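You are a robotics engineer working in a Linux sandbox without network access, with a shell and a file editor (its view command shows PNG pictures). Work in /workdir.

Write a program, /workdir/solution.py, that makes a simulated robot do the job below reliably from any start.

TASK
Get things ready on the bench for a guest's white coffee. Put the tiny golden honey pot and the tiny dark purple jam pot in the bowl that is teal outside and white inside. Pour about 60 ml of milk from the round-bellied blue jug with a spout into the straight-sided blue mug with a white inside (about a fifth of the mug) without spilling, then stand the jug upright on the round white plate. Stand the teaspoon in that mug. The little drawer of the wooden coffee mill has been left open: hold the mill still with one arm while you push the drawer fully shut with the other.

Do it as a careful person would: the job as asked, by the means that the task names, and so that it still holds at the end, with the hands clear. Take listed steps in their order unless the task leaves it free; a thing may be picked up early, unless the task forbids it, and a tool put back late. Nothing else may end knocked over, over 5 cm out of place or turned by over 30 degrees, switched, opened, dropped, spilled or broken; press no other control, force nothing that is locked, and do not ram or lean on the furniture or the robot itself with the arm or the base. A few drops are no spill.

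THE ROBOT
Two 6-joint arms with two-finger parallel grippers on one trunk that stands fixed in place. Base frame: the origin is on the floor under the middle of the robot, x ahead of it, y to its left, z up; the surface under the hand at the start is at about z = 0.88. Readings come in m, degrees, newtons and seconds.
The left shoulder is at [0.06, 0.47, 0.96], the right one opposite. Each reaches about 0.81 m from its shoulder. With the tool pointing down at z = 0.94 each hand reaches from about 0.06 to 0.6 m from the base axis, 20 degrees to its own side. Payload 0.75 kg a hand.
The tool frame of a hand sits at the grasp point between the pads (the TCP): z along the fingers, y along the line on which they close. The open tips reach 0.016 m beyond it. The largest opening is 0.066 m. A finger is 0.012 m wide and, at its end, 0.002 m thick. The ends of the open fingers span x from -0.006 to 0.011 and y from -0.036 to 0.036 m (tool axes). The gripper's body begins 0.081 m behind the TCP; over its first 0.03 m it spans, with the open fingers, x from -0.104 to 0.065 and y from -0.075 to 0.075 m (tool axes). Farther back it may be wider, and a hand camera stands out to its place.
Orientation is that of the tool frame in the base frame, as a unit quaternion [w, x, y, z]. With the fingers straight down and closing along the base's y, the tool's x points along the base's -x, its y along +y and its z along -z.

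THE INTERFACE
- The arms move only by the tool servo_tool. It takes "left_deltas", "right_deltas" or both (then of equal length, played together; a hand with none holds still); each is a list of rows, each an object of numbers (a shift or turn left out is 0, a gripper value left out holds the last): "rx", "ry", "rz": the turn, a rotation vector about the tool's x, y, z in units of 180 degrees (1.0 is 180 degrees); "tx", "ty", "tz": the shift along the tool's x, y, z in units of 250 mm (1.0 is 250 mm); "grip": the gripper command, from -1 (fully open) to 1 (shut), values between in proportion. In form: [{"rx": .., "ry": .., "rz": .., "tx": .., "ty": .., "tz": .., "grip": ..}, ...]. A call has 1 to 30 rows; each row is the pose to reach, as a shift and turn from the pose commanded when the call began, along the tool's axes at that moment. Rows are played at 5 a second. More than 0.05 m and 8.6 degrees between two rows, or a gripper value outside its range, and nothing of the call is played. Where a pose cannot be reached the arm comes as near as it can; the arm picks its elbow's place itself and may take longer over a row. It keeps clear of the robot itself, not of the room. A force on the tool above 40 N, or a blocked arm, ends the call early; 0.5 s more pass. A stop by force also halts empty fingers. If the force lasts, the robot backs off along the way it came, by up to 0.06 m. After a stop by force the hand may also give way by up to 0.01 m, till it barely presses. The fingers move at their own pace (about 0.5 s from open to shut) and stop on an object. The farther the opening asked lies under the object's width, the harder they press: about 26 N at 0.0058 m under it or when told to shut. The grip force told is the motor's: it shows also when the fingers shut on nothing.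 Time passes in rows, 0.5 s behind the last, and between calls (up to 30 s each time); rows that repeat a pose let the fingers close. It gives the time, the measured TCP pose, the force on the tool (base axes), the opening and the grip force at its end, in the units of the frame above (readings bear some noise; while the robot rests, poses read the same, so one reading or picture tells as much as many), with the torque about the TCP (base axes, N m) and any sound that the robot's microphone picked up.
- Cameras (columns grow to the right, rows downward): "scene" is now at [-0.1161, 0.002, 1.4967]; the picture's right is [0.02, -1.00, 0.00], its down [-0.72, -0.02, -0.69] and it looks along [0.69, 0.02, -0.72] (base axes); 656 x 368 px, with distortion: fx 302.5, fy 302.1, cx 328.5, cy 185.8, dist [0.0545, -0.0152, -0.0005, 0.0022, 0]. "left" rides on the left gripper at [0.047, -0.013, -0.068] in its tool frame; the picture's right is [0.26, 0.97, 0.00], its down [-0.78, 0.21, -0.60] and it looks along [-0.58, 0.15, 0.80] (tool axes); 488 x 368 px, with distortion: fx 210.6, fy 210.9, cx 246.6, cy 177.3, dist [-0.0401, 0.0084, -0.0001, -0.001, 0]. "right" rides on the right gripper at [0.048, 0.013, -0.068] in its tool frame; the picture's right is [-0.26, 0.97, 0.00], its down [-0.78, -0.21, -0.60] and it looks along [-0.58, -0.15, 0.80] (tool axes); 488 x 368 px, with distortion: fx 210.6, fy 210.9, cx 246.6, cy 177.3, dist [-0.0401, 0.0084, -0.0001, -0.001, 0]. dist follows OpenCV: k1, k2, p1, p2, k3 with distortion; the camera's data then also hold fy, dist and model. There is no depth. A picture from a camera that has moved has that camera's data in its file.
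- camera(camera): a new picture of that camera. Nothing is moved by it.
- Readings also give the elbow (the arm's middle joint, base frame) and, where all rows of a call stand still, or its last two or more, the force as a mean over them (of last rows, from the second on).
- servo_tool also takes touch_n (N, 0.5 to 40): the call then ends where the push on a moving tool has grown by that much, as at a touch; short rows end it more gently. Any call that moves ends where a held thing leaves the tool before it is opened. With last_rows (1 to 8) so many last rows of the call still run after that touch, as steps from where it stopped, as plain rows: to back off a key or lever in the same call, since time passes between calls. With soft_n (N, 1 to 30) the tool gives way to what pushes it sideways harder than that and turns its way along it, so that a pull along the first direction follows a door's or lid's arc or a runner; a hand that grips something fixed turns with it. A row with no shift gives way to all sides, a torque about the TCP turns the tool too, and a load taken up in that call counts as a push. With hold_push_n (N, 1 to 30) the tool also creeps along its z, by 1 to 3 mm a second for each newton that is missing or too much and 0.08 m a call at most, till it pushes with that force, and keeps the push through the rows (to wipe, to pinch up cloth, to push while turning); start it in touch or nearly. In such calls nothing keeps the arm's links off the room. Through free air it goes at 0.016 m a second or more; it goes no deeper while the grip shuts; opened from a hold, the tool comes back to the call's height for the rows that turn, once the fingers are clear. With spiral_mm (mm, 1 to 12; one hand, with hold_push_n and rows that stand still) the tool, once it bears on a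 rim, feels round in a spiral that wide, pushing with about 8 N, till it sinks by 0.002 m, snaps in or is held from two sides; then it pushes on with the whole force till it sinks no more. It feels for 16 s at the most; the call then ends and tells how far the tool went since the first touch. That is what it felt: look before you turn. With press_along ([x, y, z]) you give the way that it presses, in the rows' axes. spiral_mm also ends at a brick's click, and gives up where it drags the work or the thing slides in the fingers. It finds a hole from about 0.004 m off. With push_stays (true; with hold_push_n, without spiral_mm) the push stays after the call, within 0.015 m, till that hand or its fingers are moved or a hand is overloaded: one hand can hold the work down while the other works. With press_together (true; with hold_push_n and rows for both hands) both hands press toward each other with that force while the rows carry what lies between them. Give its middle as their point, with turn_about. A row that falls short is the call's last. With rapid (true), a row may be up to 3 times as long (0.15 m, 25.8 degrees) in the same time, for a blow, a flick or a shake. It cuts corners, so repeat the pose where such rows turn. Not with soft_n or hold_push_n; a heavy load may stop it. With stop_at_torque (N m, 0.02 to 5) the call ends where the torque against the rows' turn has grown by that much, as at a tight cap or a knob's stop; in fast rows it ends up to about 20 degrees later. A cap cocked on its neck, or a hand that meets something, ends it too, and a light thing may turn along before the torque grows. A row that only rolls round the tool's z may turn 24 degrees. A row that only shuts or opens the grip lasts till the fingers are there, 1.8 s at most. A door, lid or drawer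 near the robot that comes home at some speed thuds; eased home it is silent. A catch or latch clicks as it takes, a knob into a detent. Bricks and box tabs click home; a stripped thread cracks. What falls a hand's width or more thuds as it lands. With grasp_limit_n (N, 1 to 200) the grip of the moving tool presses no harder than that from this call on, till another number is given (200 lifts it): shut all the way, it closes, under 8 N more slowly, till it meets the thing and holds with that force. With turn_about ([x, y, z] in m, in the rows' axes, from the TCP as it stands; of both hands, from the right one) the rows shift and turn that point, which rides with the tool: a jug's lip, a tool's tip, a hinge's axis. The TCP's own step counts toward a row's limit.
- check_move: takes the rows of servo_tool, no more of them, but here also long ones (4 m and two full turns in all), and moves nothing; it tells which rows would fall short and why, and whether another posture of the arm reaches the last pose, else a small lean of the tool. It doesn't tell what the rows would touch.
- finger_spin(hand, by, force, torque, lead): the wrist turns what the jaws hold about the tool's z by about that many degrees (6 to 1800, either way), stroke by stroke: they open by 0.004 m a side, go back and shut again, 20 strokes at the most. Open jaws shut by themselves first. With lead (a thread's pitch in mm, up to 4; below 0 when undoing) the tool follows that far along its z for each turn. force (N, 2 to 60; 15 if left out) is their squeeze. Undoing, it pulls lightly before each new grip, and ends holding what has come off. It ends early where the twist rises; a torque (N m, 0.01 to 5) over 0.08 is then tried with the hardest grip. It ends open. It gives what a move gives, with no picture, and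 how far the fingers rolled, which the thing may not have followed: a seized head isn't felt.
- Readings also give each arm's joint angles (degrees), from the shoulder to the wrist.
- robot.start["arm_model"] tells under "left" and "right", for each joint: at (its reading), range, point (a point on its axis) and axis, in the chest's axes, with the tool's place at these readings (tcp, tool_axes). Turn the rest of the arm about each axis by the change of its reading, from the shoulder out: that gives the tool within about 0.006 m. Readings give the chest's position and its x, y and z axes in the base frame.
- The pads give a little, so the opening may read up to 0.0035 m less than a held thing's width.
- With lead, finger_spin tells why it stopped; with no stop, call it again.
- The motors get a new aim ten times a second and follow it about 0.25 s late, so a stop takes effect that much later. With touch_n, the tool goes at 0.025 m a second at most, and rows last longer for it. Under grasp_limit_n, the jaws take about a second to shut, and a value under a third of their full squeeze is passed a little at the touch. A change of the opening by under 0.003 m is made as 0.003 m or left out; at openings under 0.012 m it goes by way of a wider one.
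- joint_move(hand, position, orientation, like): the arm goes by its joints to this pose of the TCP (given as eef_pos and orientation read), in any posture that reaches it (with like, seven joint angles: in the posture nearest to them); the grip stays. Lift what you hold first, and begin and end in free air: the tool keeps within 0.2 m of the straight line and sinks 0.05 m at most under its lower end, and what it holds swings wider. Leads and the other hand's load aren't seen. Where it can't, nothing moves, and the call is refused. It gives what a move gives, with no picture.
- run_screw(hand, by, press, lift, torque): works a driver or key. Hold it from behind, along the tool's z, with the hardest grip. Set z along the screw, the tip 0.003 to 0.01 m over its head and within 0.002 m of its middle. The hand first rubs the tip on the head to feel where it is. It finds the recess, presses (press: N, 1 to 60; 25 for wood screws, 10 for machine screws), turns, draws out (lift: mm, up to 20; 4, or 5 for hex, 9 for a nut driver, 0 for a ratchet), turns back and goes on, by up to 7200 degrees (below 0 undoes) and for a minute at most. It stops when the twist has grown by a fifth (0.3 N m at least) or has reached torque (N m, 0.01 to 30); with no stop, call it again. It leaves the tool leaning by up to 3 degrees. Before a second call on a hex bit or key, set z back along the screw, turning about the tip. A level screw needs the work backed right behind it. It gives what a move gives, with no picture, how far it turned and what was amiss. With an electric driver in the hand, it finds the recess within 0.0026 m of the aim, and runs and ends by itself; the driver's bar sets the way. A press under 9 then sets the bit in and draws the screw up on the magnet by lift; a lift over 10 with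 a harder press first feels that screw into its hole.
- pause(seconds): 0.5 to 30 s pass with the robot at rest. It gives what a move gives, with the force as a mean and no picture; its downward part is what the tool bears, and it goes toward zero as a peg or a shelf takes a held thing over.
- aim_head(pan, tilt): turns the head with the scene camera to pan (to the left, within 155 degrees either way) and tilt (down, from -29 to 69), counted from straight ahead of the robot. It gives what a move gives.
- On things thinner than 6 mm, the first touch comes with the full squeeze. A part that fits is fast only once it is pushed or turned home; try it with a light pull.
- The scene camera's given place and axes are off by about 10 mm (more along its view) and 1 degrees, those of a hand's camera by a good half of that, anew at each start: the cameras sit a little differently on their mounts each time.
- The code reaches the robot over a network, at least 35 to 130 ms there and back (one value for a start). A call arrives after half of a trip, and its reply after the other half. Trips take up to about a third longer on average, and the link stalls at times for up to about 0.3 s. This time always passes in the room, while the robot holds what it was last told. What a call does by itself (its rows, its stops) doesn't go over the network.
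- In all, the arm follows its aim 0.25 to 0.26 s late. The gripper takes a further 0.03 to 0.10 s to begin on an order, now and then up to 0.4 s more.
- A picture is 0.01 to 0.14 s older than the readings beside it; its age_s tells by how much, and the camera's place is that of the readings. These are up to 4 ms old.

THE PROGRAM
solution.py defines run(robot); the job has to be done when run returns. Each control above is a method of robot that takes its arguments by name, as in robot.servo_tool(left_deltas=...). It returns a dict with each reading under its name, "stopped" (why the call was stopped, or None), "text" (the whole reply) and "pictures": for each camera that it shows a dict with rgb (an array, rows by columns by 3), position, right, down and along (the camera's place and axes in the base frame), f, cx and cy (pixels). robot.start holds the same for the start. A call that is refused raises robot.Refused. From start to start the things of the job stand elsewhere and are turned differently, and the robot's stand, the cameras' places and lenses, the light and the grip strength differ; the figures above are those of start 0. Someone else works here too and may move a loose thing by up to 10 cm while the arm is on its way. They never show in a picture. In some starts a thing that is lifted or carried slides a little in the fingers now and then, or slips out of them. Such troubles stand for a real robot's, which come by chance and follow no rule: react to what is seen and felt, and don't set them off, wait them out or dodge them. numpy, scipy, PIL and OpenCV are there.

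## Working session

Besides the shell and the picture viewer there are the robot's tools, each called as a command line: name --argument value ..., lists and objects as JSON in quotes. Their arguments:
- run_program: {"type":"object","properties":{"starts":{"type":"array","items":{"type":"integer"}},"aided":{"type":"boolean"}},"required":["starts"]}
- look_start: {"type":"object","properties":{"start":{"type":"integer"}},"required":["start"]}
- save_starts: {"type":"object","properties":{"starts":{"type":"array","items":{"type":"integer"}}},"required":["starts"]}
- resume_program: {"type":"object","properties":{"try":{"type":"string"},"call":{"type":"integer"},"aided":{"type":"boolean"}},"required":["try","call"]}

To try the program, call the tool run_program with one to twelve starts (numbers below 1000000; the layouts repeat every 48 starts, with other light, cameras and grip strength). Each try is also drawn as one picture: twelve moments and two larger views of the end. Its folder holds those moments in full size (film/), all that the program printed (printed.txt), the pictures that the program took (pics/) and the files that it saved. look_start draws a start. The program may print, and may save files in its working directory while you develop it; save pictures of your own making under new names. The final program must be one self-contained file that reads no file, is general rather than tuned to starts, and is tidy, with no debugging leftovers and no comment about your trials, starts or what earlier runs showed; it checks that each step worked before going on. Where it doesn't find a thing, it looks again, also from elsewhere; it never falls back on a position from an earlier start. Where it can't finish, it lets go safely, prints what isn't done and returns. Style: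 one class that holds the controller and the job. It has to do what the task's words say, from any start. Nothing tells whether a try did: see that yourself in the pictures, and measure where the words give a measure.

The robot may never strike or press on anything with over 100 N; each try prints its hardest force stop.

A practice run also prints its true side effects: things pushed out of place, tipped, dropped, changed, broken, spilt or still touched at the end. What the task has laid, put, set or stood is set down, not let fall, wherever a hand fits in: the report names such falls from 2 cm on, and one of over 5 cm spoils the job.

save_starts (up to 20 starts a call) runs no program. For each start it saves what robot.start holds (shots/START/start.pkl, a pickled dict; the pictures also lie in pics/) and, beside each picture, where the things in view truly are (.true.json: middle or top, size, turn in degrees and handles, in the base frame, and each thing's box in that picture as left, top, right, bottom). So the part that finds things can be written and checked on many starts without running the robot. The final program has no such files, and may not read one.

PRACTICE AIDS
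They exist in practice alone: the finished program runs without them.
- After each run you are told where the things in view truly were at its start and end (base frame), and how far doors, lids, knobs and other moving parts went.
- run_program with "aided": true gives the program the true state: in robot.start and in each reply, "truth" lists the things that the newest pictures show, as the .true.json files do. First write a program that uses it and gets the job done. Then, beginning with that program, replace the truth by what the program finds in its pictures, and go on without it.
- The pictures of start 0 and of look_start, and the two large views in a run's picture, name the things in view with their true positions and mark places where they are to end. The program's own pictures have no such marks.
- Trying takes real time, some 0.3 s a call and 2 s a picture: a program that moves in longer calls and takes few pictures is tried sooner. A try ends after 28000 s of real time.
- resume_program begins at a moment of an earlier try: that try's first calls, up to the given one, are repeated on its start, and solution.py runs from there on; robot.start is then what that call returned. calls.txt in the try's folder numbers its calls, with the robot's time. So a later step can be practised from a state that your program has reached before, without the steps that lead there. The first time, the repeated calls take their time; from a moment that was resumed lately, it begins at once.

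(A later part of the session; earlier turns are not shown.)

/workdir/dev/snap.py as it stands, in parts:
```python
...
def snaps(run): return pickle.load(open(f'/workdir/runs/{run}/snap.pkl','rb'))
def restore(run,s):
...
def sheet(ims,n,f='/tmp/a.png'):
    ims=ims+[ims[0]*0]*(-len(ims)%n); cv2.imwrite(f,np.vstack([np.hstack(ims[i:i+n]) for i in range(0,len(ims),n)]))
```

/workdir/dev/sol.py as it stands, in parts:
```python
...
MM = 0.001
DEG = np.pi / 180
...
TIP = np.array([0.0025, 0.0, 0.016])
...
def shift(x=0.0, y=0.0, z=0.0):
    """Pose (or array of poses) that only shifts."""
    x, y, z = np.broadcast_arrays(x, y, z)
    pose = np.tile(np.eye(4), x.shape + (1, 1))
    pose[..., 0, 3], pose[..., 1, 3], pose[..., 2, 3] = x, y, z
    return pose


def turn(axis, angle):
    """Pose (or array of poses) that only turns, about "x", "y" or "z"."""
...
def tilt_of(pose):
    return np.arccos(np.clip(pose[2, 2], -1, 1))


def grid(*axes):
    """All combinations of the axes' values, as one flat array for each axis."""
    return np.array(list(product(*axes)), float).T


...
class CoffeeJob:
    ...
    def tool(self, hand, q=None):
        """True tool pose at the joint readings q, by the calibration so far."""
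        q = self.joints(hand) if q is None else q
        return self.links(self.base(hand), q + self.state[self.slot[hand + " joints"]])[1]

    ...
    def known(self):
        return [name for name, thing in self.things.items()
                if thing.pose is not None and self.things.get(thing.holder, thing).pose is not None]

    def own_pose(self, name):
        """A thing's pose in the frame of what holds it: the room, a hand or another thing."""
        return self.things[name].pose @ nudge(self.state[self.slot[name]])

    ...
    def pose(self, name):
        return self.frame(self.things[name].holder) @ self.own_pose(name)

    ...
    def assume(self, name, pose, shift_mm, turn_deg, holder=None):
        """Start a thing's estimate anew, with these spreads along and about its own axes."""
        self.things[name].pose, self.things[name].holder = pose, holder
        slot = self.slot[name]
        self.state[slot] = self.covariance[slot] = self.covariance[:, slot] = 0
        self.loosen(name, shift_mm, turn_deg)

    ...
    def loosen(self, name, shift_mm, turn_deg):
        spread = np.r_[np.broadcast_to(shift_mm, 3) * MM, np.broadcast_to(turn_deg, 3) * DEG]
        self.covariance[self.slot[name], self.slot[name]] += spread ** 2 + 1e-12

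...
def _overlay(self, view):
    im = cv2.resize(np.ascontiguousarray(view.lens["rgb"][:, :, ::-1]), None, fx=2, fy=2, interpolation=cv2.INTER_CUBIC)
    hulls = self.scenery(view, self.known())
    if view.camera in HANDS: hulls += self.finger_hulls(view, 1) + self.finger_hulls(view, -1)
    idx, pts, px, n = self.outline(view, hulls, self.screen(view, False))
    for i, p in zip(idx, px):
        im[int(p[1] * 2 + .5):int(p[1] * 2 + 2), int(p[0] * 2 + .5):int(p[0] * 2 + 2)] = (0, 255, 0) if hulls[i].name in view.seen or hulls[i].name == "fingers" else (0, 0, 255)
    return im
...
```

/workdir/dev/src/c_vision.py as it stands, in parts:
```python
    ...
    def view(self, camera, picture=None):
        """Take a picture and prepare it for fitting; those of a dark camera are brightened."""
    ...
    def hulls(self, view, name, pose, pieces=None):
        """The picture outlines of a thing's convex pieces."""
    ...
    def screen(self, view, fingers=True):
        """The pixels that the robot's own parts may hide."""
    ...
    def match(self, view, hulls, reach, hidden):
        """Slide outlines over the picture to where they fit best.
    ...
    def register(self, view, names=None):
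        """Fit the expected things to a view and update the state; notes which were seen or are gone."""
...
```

View /tmp/m.png

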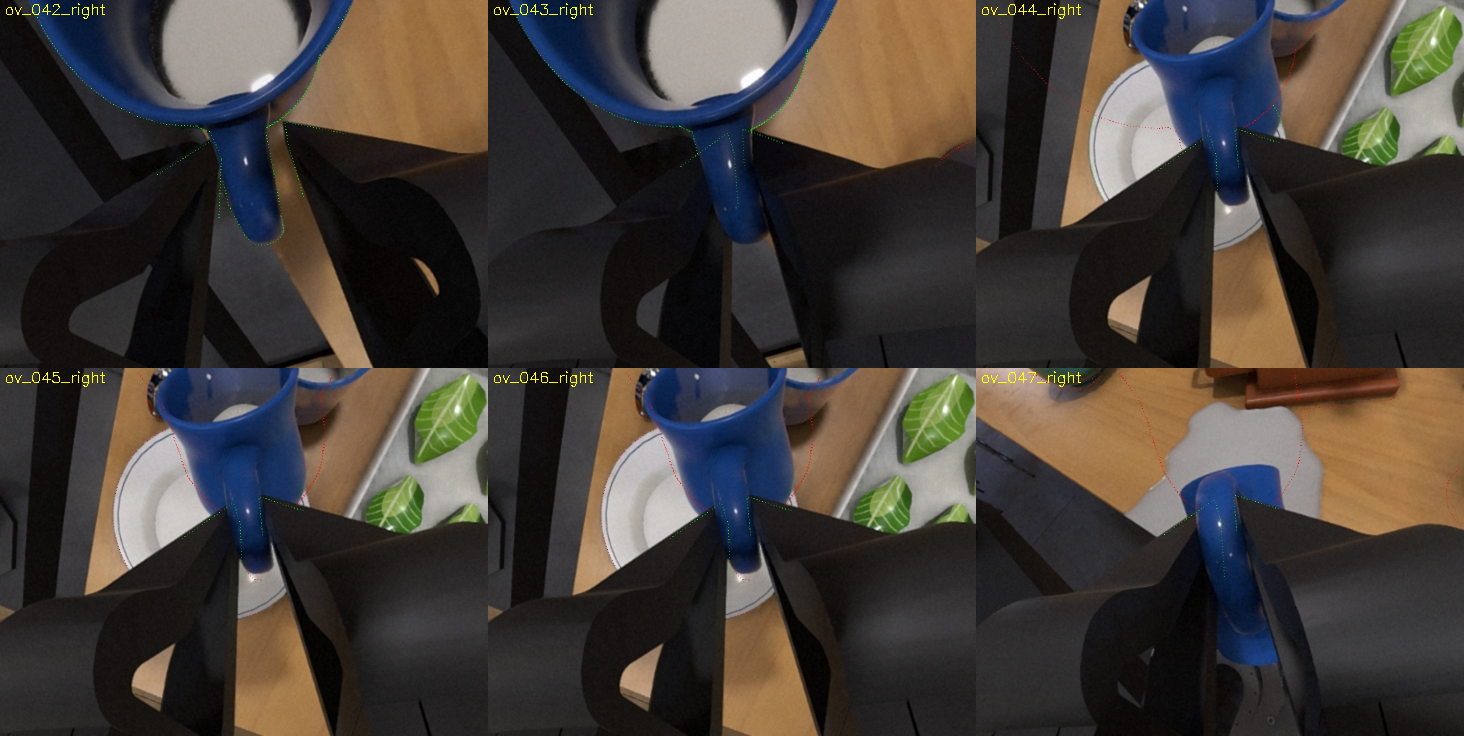

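```bash
cd /workdir/dev; cat snap.py; cat t_refit.py; ls ../runs/048_start138/pics | head -80 | tr '\n' ' '; ls ../runs/047_start225 ../runs/045_start225 ../runs/033_start138 ../runs/036_start138 | tr '\n' ' '
```

```text
# exact replay of a recorded register call: J,view,names = restore(run, snap)
import sol,pickle,glob,os,sys,re
from sol import *
sol.SAVE[0]=False; sol.VERBOSE.clear()
import json
IDX={}
def snaps(run): return pickle.load(open(f'/workdir/runs/{run}/snap.pkl','rb'))
def restore(run,s):
    J=CoffeeJob(Record(start=s['now'])); J.uncalibrated=set(); J.bench_colour=dict(s['bench']); J.gain=dict(s.get('gain',dict(scene=1,left=1,right=1)))
    if run not in IDX: IDX[run]=[(f,json.load(open(f))) for f in sorted(glob.glob(f'/workdir/runs/{run}/pics/*.json'))]
    L=s['lens']; same=[(f,j) for f,j in IDX[run] if s['camera'] in f and np.allclose(j['position'],L['position'],atol=1e-4) and np.allclose(j['along'],L['along'],atol=1e-3) and j.get('age_s')==L.get('age_s')]
    fs=[min(same,key=lambda a:abs(int(os.path.basename(a[0]).split('_')[0])-1.15*s['n']))[0][:-4]+'png']
    p=dict(s['lens'],rgb=np.ascontiguousarray(cv2.imread(fs[-1])[:,:,::-1]))
    v=J.view(s['camera'],p); v.given=s['given']
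    J.state=s['state'].copy(); J.covariance=s['covariance'].astype(float)
    for n,(pose,h) in s['things'].items(): J.things[n].pose,J.things[n].holder=pose,h
    J.aim(v); v.seen={}
    return J,v,s['names']
def crop(J,v,name,S=300,z=2.,pt=None,key=None):
    c=J.project(v,(J.pose(name)[:3,3] if pt is None else pt)[None])[0]; M=np.c_[np.eye(2)*z,S/2-c*z]
    src=v.lens['rgb'][:,:,::-1] if key is None else cv2.cvtColor(np.uint8(v.maps[key]*255*~J.screen(v)),cv2.COLOR_GRAY2BGR)
    im=cv2.warpAffine(src,M,(S,S),flags=cv2.INTER_CUBIC)
    for h in J.hulls(v,name,J.pose(name)): cv2.polylines(im,[np.int32((h.pixels-c)*z+S/2)],True,(0,255,0) if name in v.seen else (0,0,255),1)
    return im
def sheet(ims,n,f='/tmp/a.png'):
    ims=ims+[ims[0]*0]*(-len(ims)%n); cv2.imwrite(f,np.vstack([np.hstack(ims[i:i+n]) for i in range(0,len(ims),n)]))
from snap import *
import time
def refit(self, view, name):
    hand=view.camera; tool, own, hidden = self.tool(hand), self.own_pose(name), self.screen(view)
    def attempt(pose, reach):
        fit = self.match(view, self.hulls(view, name, pose), reach, hidden)
        step = np.r_[fit.step, 0] * (view.back @ pose @ shift(z=0.07))[2, 3] / view.lens["f"]
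        return Record(pose=shift(*view.pose[:3, :3] @ step) @ pose, merit=fit.explained, score=fit.score)
    best = Record(pose=tool @ own)
    for slides, swings, reach in ((np.arange(0, 41, 10), np.arange(-75, 76, 15), 70), ((-6,-3,0,3,6), (-10,-5,0,5,10), 15)):
        slide, swing = grid(np.array(slides) * MM, np.array(swings) * DEG)
        poses = tool @ shift(z=slide) @ turn("y", swing) @ np.linalg.inv(tool) @ best.pose
        fits=[attempt(pose, reach) for pose in poses]
        best = max(fits, key=lambda fit: fit.merit)
    self.assume(name, np.linalg.inv(tool) @ best.pose, 5, 5, hand)
    self.register(view,[name]); self.loosen(name,2,2); self.register(view,[name])
    return best
if __name__=="__main__":
  S=snaps('044_start225'); ims=[]
  def one(J,v,tag):
    own0=J.own_pose('jug'); t=time.process_time(); b=refit(J,v,'jug'); own=J.own_pose('jug')
    c=lambda o:((o@shift(.0196,0,.05))[:3,3]*1e3).round(1)
    print(tag,'cpu',round(time.process_time()-t,2),'score',round(b.score,2),'seen',{k:round(x,2) for k,x in v.seen.items()},'moved',(c(own)-c(own0)).round(1),'coarse',(c(np.linalg.inv(J.tool('right'))@b.pose)-c(own0)).round(1),'turn',(Rotation.from_matrix(own[:3,:3]@own0[:3,:3].T).as_rotvec()/DEG).round(1))
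    ims.append(cv2.resize(sol._overlay(J,v),None,fx=.5,fy=.5,interpolation=cv2.INTER_AREA))
  s35=[s for s in S if s['i']==35][0]
  for run,files,w in (('045_start225',None,.0088),('047_start225',None,.0099)):
    fs=sorted(glob.glob(f'/workdir/runs/{run}/pics/*.png'))
    for f in fs[1::4] if run<'047' else fs[1:]:
        J,v,_=restore('044_start225',s35); J.register(v); J.now=dict(J.now,right_width=w)
        v2=J.view('right',dict(v.lens,rgb=np.ascontiguousarray(cv2.imread(f)[:,:,::-1])))
        for n in J.known():
            if n!='jug': J.things[n].pose=None
        one(J,v2,f[14:])
  for run,i in (('044_start225',36),('021_start138',33),('043_start215',None)):
    S=snaps(run)
    if i is None: i=[s['i'] for s in S if s['things']['jug'][1]=='right' and s['camera']=='right'][-4]
    J,v,_=restore(run,[s for s in S if s['i']==i][0]); one(J,v,run)
  sheet(ims,4)
000_left.json 000_left.png 000_right.json 000_right.png 000_scene.json 000_scene.png 005_scene.json 005_scene.png 006_left.json 006_left.png 007_right.json 007_right.png 010_left.json 010_left.png 011_scene.json 011_scene.png 013_scene.json 013_scene.png 014_left.json 014_left.png 015_right.json 015_right.png 017_left.json 017_left.png 023_left.json 023_left.png 026_left.json 026_left.png 030_left.json 030_left.png 032_left.json 032_left.png 036_left.json 036_left.png 041_left.json 041_left.png 042_scene.json 042_scene.png 044_left.json 044_left.png 046_left.json 046_left.png 048_left.json 048_left.png 052_left.json 052_left.png 055_left.json 055_left.png 057_left.json 057_left.png 062_left.json 062_left.png 063_scene.json 063_scene.png 068_right.json 068_right.png 074_right.json 074_right.png 078_right.json 078_right.png 081_right.json 081_right.png 084_right.json 084_right.png 091_right.json 091_right.png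 101_right.json 101_right.png 106_right.json 106_right.png 110_right.json 110_right.png 115_right.json 115_right.png 120_right.json 120_right.png 124_right.json 124_right.png 129_right.json 129_right.png ../runs/033_start138: calls.txt film film.png log.txt pics printed.txt solution.py  ../runs/036_start138: calls.txt clutter.png film film.png log.txt ov_001_right.jpg ov_002_right.jpg ov_003_right.jpg ov_004_scene.jpg ov_005_scene.jpg ov_006_left.jpg ov_007_right.jpg ov_008_scene.jpg ov_009_left.jpg ov_010_right.jpg ov_011_scene.jpg ov_012_left.jpg ov_013_right.jpg ov_014_scene.jpg ov_015_left.jpg ov_016_right.jpg pics printed.txt solution.py  ../runs/045_start225: calls.txt film film.png log.txt p01.jpg p02.jpg p03.jpg p04.jpg p05.jpg p06.jpg p07.jpg p08.jpg p09.jpg p10.jpg p11.jpg p12.jpg p13.jpg p14.jpg p15.jpg p16.jpg p17.jpg pics printed.txt solution.py  ../runs/047_start225: calls.txt film film.png log.txt p01.jpg p02.jpg p03.jpg p04.jpg pics printed.txt solution.py 
```

View /workdir/runs/048_start138/film.png

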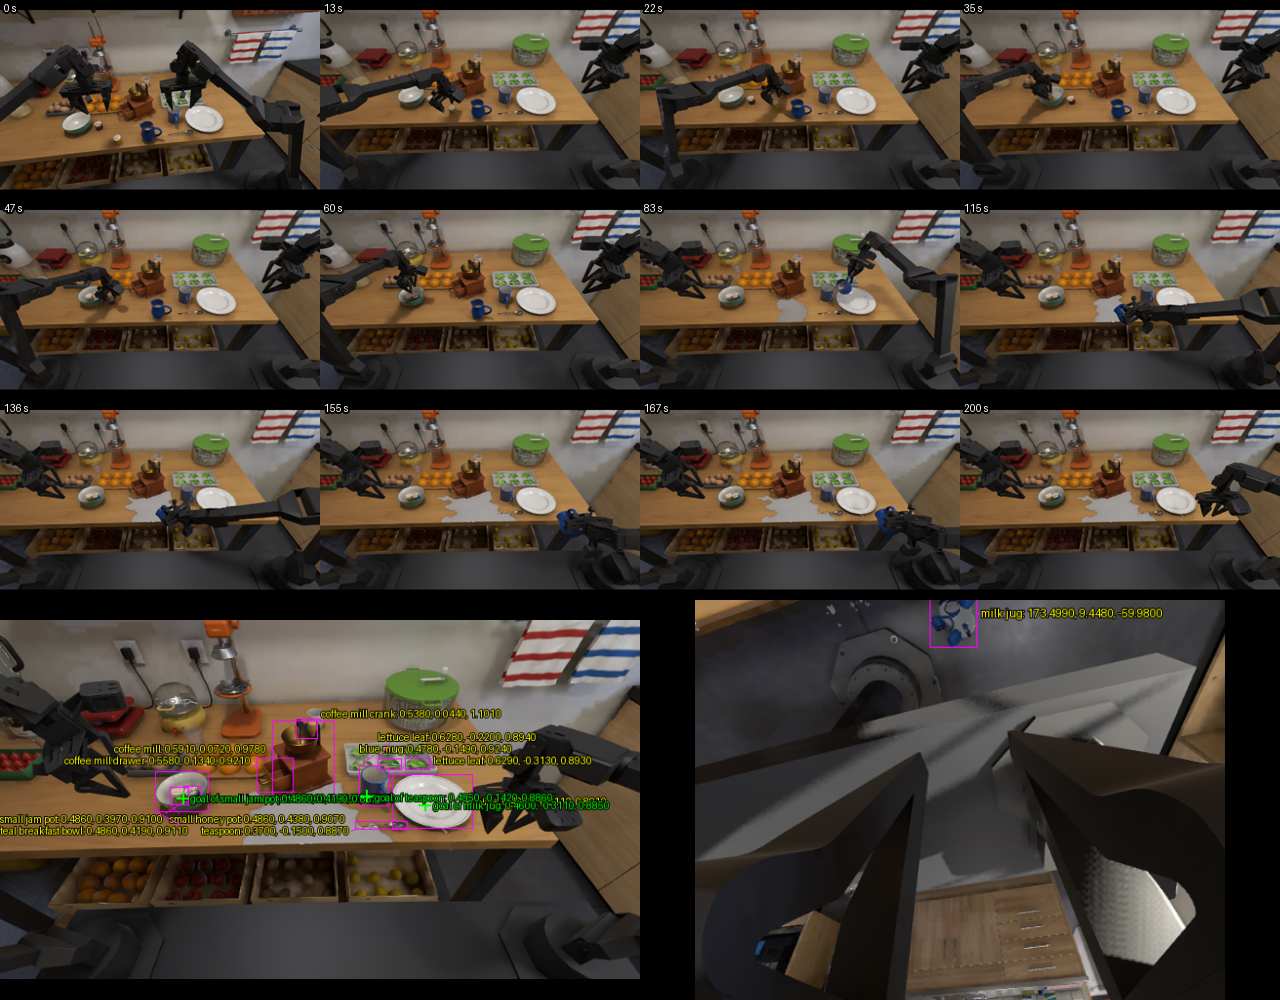

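```bash
cd /workdir/dev; export OMP_NUM_THREADS=1; cat > t_refit2.py <<'E'
from snap import *
import time
def refit(self, view, name):
    hand=view.camera; tool, own, hidden = self.tool(hand), self.own_pose(name), self.screen(view)
    def attempt(pose, reach):
        fit = self.match(view, self.hulls(view, name, pose), reach, hidden)
        step = np.r_[fit.step, 0] * (view.back @ pose @ shift(z=0.07))[2, 3] / view.lens["f"]
        return Record(pose=shift(*view.pose[:3, :3] @ step) @ pose, merit=fit.explained, score=fit.score)
    # handle point, finger point, swing
    k, along, swing = grid(range(4), (-0.025, -0.012, 0, 0.012), np.arange(-80, 81, 10) * DEG)
    pts=np.array([(45,0,88),(62,0,84),(70,0,70),(66,0,52)])[k.astype(int)]*MM
    R=own.copy(); R[:3,3]=0
    poses = tool @ shift(TIP[0],0,along) @ turn("y", swing) @ R @ shift(*-pts.T)
    fits=[attempt(pose, 30) for pose in poses]
    o=np.argsort([-f.merit for f in fits])[:3]; print('   ',[(int(k[i]),along[i],round(swing[i]/DEG),round(fits[i].merit),round(fits[i].score,2)) for i in o])
    best=fits[o[0]]
    slide, swing = grid(np.array((-6,-3,0,3,6)) * MM, np.array((-10,-5,0,5,10)) * DEG)
    poses = tool @ shift(z=slide) @ turn("y", swing) @ np.linalg.inv(tool) @ best.pose
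    best = max([attempt(pose, 15) for pose in poses], key=lambda fit: fit.merit)
    self.assume(name, np.linalg.inv(tool) @ best.pose, 5, 5, hand)
    self.register(view,[name]); self.loosen(name,2,2); self.register(view,[name])
    return best
if __name__=="__main__":
  S=snaps('044_start225'); ims=[]
  def one(J,v,tag):
    own0=J.own_pose('jug'); t=time.process_time(); b=refit(J,v,'jug'); own=J.own_pose('jug')
    c=lambda o:((o@shift(.0196,0,.05))[:3,3]*1e3).round(1)
    print(tag,'cpu',round(time.process_time()-t,2),'score',round(b.score,2),'seen',{k:round(x,2) for k,x in v.seen.items()},'moved',(c(own)-c(own0)).round(1),'turn',(Rotation.from_matrix(own[:3,:3]@own0[:3,:3].T).as_rotvec()/DEG).round(1),'tilt',round(tilt_of(J.pose('jug'))/DEG),'tip in jug',((np.linalg.inv(own)@shift(*TIP))[:3,3]*1e3).round())
    ims.append(cv2.resize(sol._overlay(J,v),None,fx=.5,fy=.5,interpolation=cv2.INTER_AREA))
  s35=[s for s in S if s['i']==35][0]
  for run,files,w in (('045_start225',None,.0088),('047_start225',None,.0099)):
    fs=sorted(glob.glob(f'/workdir/runs/{run}/pics/*.png'))
    for f in fs[5::8] if run<'047' else fs[2:]:
        J,v,_=restore('044_start225',s35); J.register(v); J.now=dict(J.now,right_width=w)
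        v2=J.view('right',dict(v.lens,rgb=np.ascontiguousarray(cv2.imread(f)[:,:,::-1])))
        for n in J.known():
            if n!='jug': J.things[n].pose=None
        one(J,v2,f[14:])
  for run,i in (('044_start225',36),('021_start138',33),('048_start138',44),('043_start215',None)):
    S=snaps(run)
    if i is None: i=[s['i'] for s in S if s['things']['jug'][1]=='right' and s['camera']=='right'][-4]
    J,v,_=restore(run,[s for s in S if s['i']==i][0]); one(J,v,run)
  sheet(ims,3)
E
python3 t_refit2.py
```

```text
    [(0, np.float64(-0.012), -20, 12652, np.float64(0.75)), (1, np.float64(0.0), -10, 12264, np.float64(0.69)), (0, np.float64(-0.012), -30, 11964, np.float64(0.56))]
045_start225/pics/091_right.png cpu 0.8 score 0.67 seen {'jug': np.float64(0.96)} moved [-12.4   0.8  18. ] turn [  0.4 -14.5  -0.5] tilt 16 tip in jug [41. -1. 67.]
    [(3, np.float64(-0.025), -50, 15995, np.float64(0.46)), (3, np.float64(-0.012), -30, 15894, np.float64(0.44)), (2, np.float64(-0.025), -20, 15709, np.float64(0.5))]
045_start225/pics/108_right.png cpu 0.81 score 0.51 seen {'jug': np.float64(0.44)} moved [-19.8   0.   -5. ] turn [  2.8 -42.4  -0.6] tilt 43 tip in jug [23. -1. 52.]
    [(0, np.float64(0.0), -40, 12225, np.float64(0.51)), (1, np.float64(0.0), -30, 12148, np.float64(0.7)), (3, np.float64(-0.025), -50, 12141, np.float64(0.52))]
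047_start225/pics/086_right.png cpu 0.82 score 0.64 seen {'jug': np.float64(0.97)} moved [-26.4  -4.3  18.8] turn [  5.9 -29.2   0.6] tilt 31 tip in jug [37.  1. 72.]
    [(3, np.float64(-0.025), -50, 15600, np.float64(0.59)), (3, np.float64(0.0), -30, 15369, np.float64(0.57)), (3, np.float64(0.0), -40, 15339, np.float64(0.56))]
047_start225/pics/089_right.png cpu 0.85 score 0.62 seen {'jug': np.float64(0.47)} moved [ 7.  -2.1  2.1] turn [ -0.7 -46.7  -2.3] tilt 48 tip in jug [39.  1. 29.]
    [(3, np.float64(0.0), -40, 15404, np.float64(0.53)), (3, np.float64(0.012), -40, 15110, np.float64(0.46)), (3, np.float64(0.012), -30, 14976, np.float64(0.45))]
047_start225/pics/091_right.png cpu 0.85 score 0.53 seen {'jug': np.float64(0.4)} moved [-8.7 -1.2  6.9] turn [ -2.9 -27.8   3. ] tilt 29 tip in jug [38.  2. 51.]
    [(3, np.float64(-0.025), -80, 14152, np.float64(0.62)), (3, np.float64(-0.012), -70, 14090, np.float64(0.61)), (2, np.float64(0.0), -50, 14066, np.float64(0.64))]
044_start225 cpu 0.87 score 0.62 seen {'jug': np.float64(0.45)} moved [-18.2   4.    8.6] turn [ -2.2 -86.5   1.3] tilt 121 tip in jug [35. -4. 43.]
    [(2, np.float64(0.012), 20, 9215, np.float64(0.84)), (1, np.float64(0.012), 20, 9139, np.float64(0.82)), (2, np.float64(0.0), 10, 9110, np.float64(0.83))]
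021_start138 cpu 1.0 score 0.83 seen {'jug': np.float64(0.61)} moved [-7.8 11.3 37.4] turn [-0.1 15.5  1.3] tilt 51 tip in jug [68. 11. 73.]
    [(3, np.float64(-0.012), -10, 21938, np.float64(0.53)), (2, np.float64(-0.025), -10, 21744, np.float64(0.52)), (2, np.float64(-0.012), -30, 21415, np.float64(0.6))]
048_start138 cpu 0.9 score 0.53 seen {'jug': np.float64(0.48)} moved [18.6  9.7 -3.2] turn [ 1.9 -9.8  5.5] tilt 11 tip in jug [54. -5. 33.]
    [(0, np.float64(0.012), -20, 1560, np.float64(0.52)), (0, np.float64(-0.012), -80, 1506, np.float64(0.85)), (2, np.float64(0.012), -10, 1496, np.float64(0.48))]
043_start215 cpu 0.97 score 0.49 seen {} moved [-11.6  -3.6   2.7] turn [ -0. -20.   0.] tilt 66 tip in jug [59. -2. 78.]
```

```bash
cd /workdir/dev; export OMP_NUM_THREADS=1; python3 - <<'E'
s=open('t_refit2.py').read()
a=s.index("    fits=[attempt(pose, 30)"); b=s.index('if __name__')
s=s[:a]+'''    fits=[attempt(pose, 30) for pose in poses]
    state, covariance, res = self.state.copy(), self.covariance.copy(), []
    top=max(f.merit for f in fits)
    for i in np.argsort([-f.score - 0*f.merit/top for f in fits])[:40]:
        self.state, self.covariance = state.copy(), covariance.copy()
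        self.assume(name, np.linalg.inv(tool) @ fits[i].pose, 5, 6, hand)
        self.register(view,[name]); self.loosen(name,3,3); seen=self.register(view,[name]).seen.get(name,0)
        f=attempt(self.pose(name),0)
        res.append((seen+f.score, round(seen,2), round(f.score,2), round(f.merit/top,2), len(res), self.own_pose(name)))
    res.sort(key=lambda r:-r[0]); print('    ',[tuple(map(float,r[1:5])) for r in res[:6]])
    self.state, self.covariance = state.copy(), covariance.copy()
    self.assume(name, res[0][-1], 2, 2, hand); self.register(view,[name])
    return Record(score=res[0][2])
'''+s[b:]
open('t_refit2.py','w').write(s)
E
python3 t_refit2.py
```

```text
     [(0.97, 0.71, 0.96, 5.0), (0.97, 0.71, 0.97, 0.0), (0.97, 0.71, 0.96, 2.0), (0.96, 0.71, 0.96, 7.0), (0.96, 0.71, 0.96, 6.0), (0.96, 0.71, 0.96, 22.0)]
045_start225/pics/091_right.png cpu 3.57 score 0.71 seen {'jug': np.float64(0.96)} moved [-12.4   0.8  18. ] turn [  0.4 -14.5  -0.6] tilt 16 tip in jug [41. -1. 67.]
     [(0.94, 0.72, 0.79, 0.0), (0.93, 0.73, 0.8, 36.0), (0.95, 0.71, 0.83, 18.0), (0.93, 0.73, 0.8, 21.0), (0.92, 0.73, 0.8, 23.0), (0.92, 0.73, 0.8, 5.0)]
045_start225/pics/108_right.png cpu 3.14 score 0.72 seen {'jug': np.float64(0.91)} moved [-12.3   0.6  18.1] turn [  0.1 -14.5  -0.1] tilt 16 tip in jug [41. -1. 67.]
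     [(0.99, 0.84, 1.01, 19.0), (0.97, 0.86, 1.02, 10.0), (0.97, 0.86, 1.02, 6.0), (0.97, 0.86, 1.02, 7.0), (0.97, 0.86, 1.02, 5.0), (0.97, 0.86, 1.02, 12.0)]
047_start225/pics/086_right.png cpu 3.5 score 0.84 seen {'jug': np.float64(0.98)} moved [-26.4  -4.4  18.5] turn [  5.8 -29.5   0.8] tilt 31 tip in jug [37.  1. 72.]
     [(0.98, 0.86, 0.8, 10.0), (0.99, 0.85, 0.8, 30.0), (0.99, 0.85, 0.79, 39.0), (0.98, 0.85, 0.79, 8.0), (0.99, 0.85, 0.79, 19.0), (0.98, 0.85, 0.79, 6.0)]
047_start225/pics/089_right.png cpu 3.56 score 0.86 seen {'jug': np.float64(0.99)} moved [-26.5  -4.1  19. ] turn [  6.4 -28.8   0.1] tilt 30 tip in jug [37.  1. 73.]
     [(0.98, 0.82, 0.9, 33.0), (0.98, 0.82, 0.9, 10.0), (0.98, 0.81, 0.9, 18.0), (0.99, 0.8, 0.9, 9.0), (0.97, 0.82, 0.9, 2.0), (0.96, 0.81, 0.89, 31.0)]
047_start225/pics/091_right.png cpu 3.28 score 0.82 seen {'jug': np.float64(0.97)} moved [-24.1  -4.   18.3] turn [  5.3 -30.3   1.8] tilt 32 tip in jug [38.  2. 70.]
     [(0.93, 0.79, 1.04, 35.0), (0.92, 0.8, 1.05, 1.0), (0.92, 0.8, 1.04, 2.0), (0.92, 0.8, 1.04, 11.0), (0.92, 0.8, 1.05, 32.0), (0.92, 0.8, 1.05, 8.0)]
044_start225 cpu 3.72 score 0.79 seen {'jug': np.float64(0.91)} moved [-30.1   6.   26.8] turn [ -5.9 -43.3  -2.7] tilt 78 tip in jug [48. -2. 74.]
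     [(0.76, 0.84, 0.96, 35.0), (0.77, 0.82, 0.97, 17.0), (0.76, 0.83, 1.0, 18.0), (0.76, 0.83, 0.97, 14.0), (0.73, 0.82, 0.98, 20.0), (0.7, 0.83, 0.97, 10.0)]
021_start138 cpu 4.51 score 0.84 seen {'jug': np.float64(0.82)} moved [-3.   7.2 34.2] turn [-7.7  6.6 -0.3] tilt 41 tip in jug [59.  1. 81.]
     [(0.83, 0.71, 0.77, 39.0), (0.82, 0.71, 0.77, 13.0), (0.82, 0.7, 0.76, 18.0), (0.82, 0.71, 0.77, 17.0), (0.81, 0.71, 0.77, 7.0), (0.81, 0.7, 0.77, 22.0)]
048_start138 cpu 3.54 score 0.71 seen {'jug': np.float64(0.82)} moved [-24.1   0.3  31.4] turn [  1.8 -38.2   0.2] tilt 39 tip in jug [51. -0. 74.]
     [(0.79, 0.75, 0.38, 0.0), (0.0, 0.78, 0.54, 2.0), (0.2, 0.57, 0.37, 4.0), (0.0, 0.56, 0.59, 9.0), (0.0, 0.52, 0.58, 1.0), (0.0, 0.47, 0.81, 7.0)]
043_start215 cpu 1.93 score 0.75 seen {'jug': np.float64(0.96)} moved [  5.3   2.  -51.4] turn [  5.1 -79.3  -0.8] tilt 16 tip in jug [63.  3. 67.]
```

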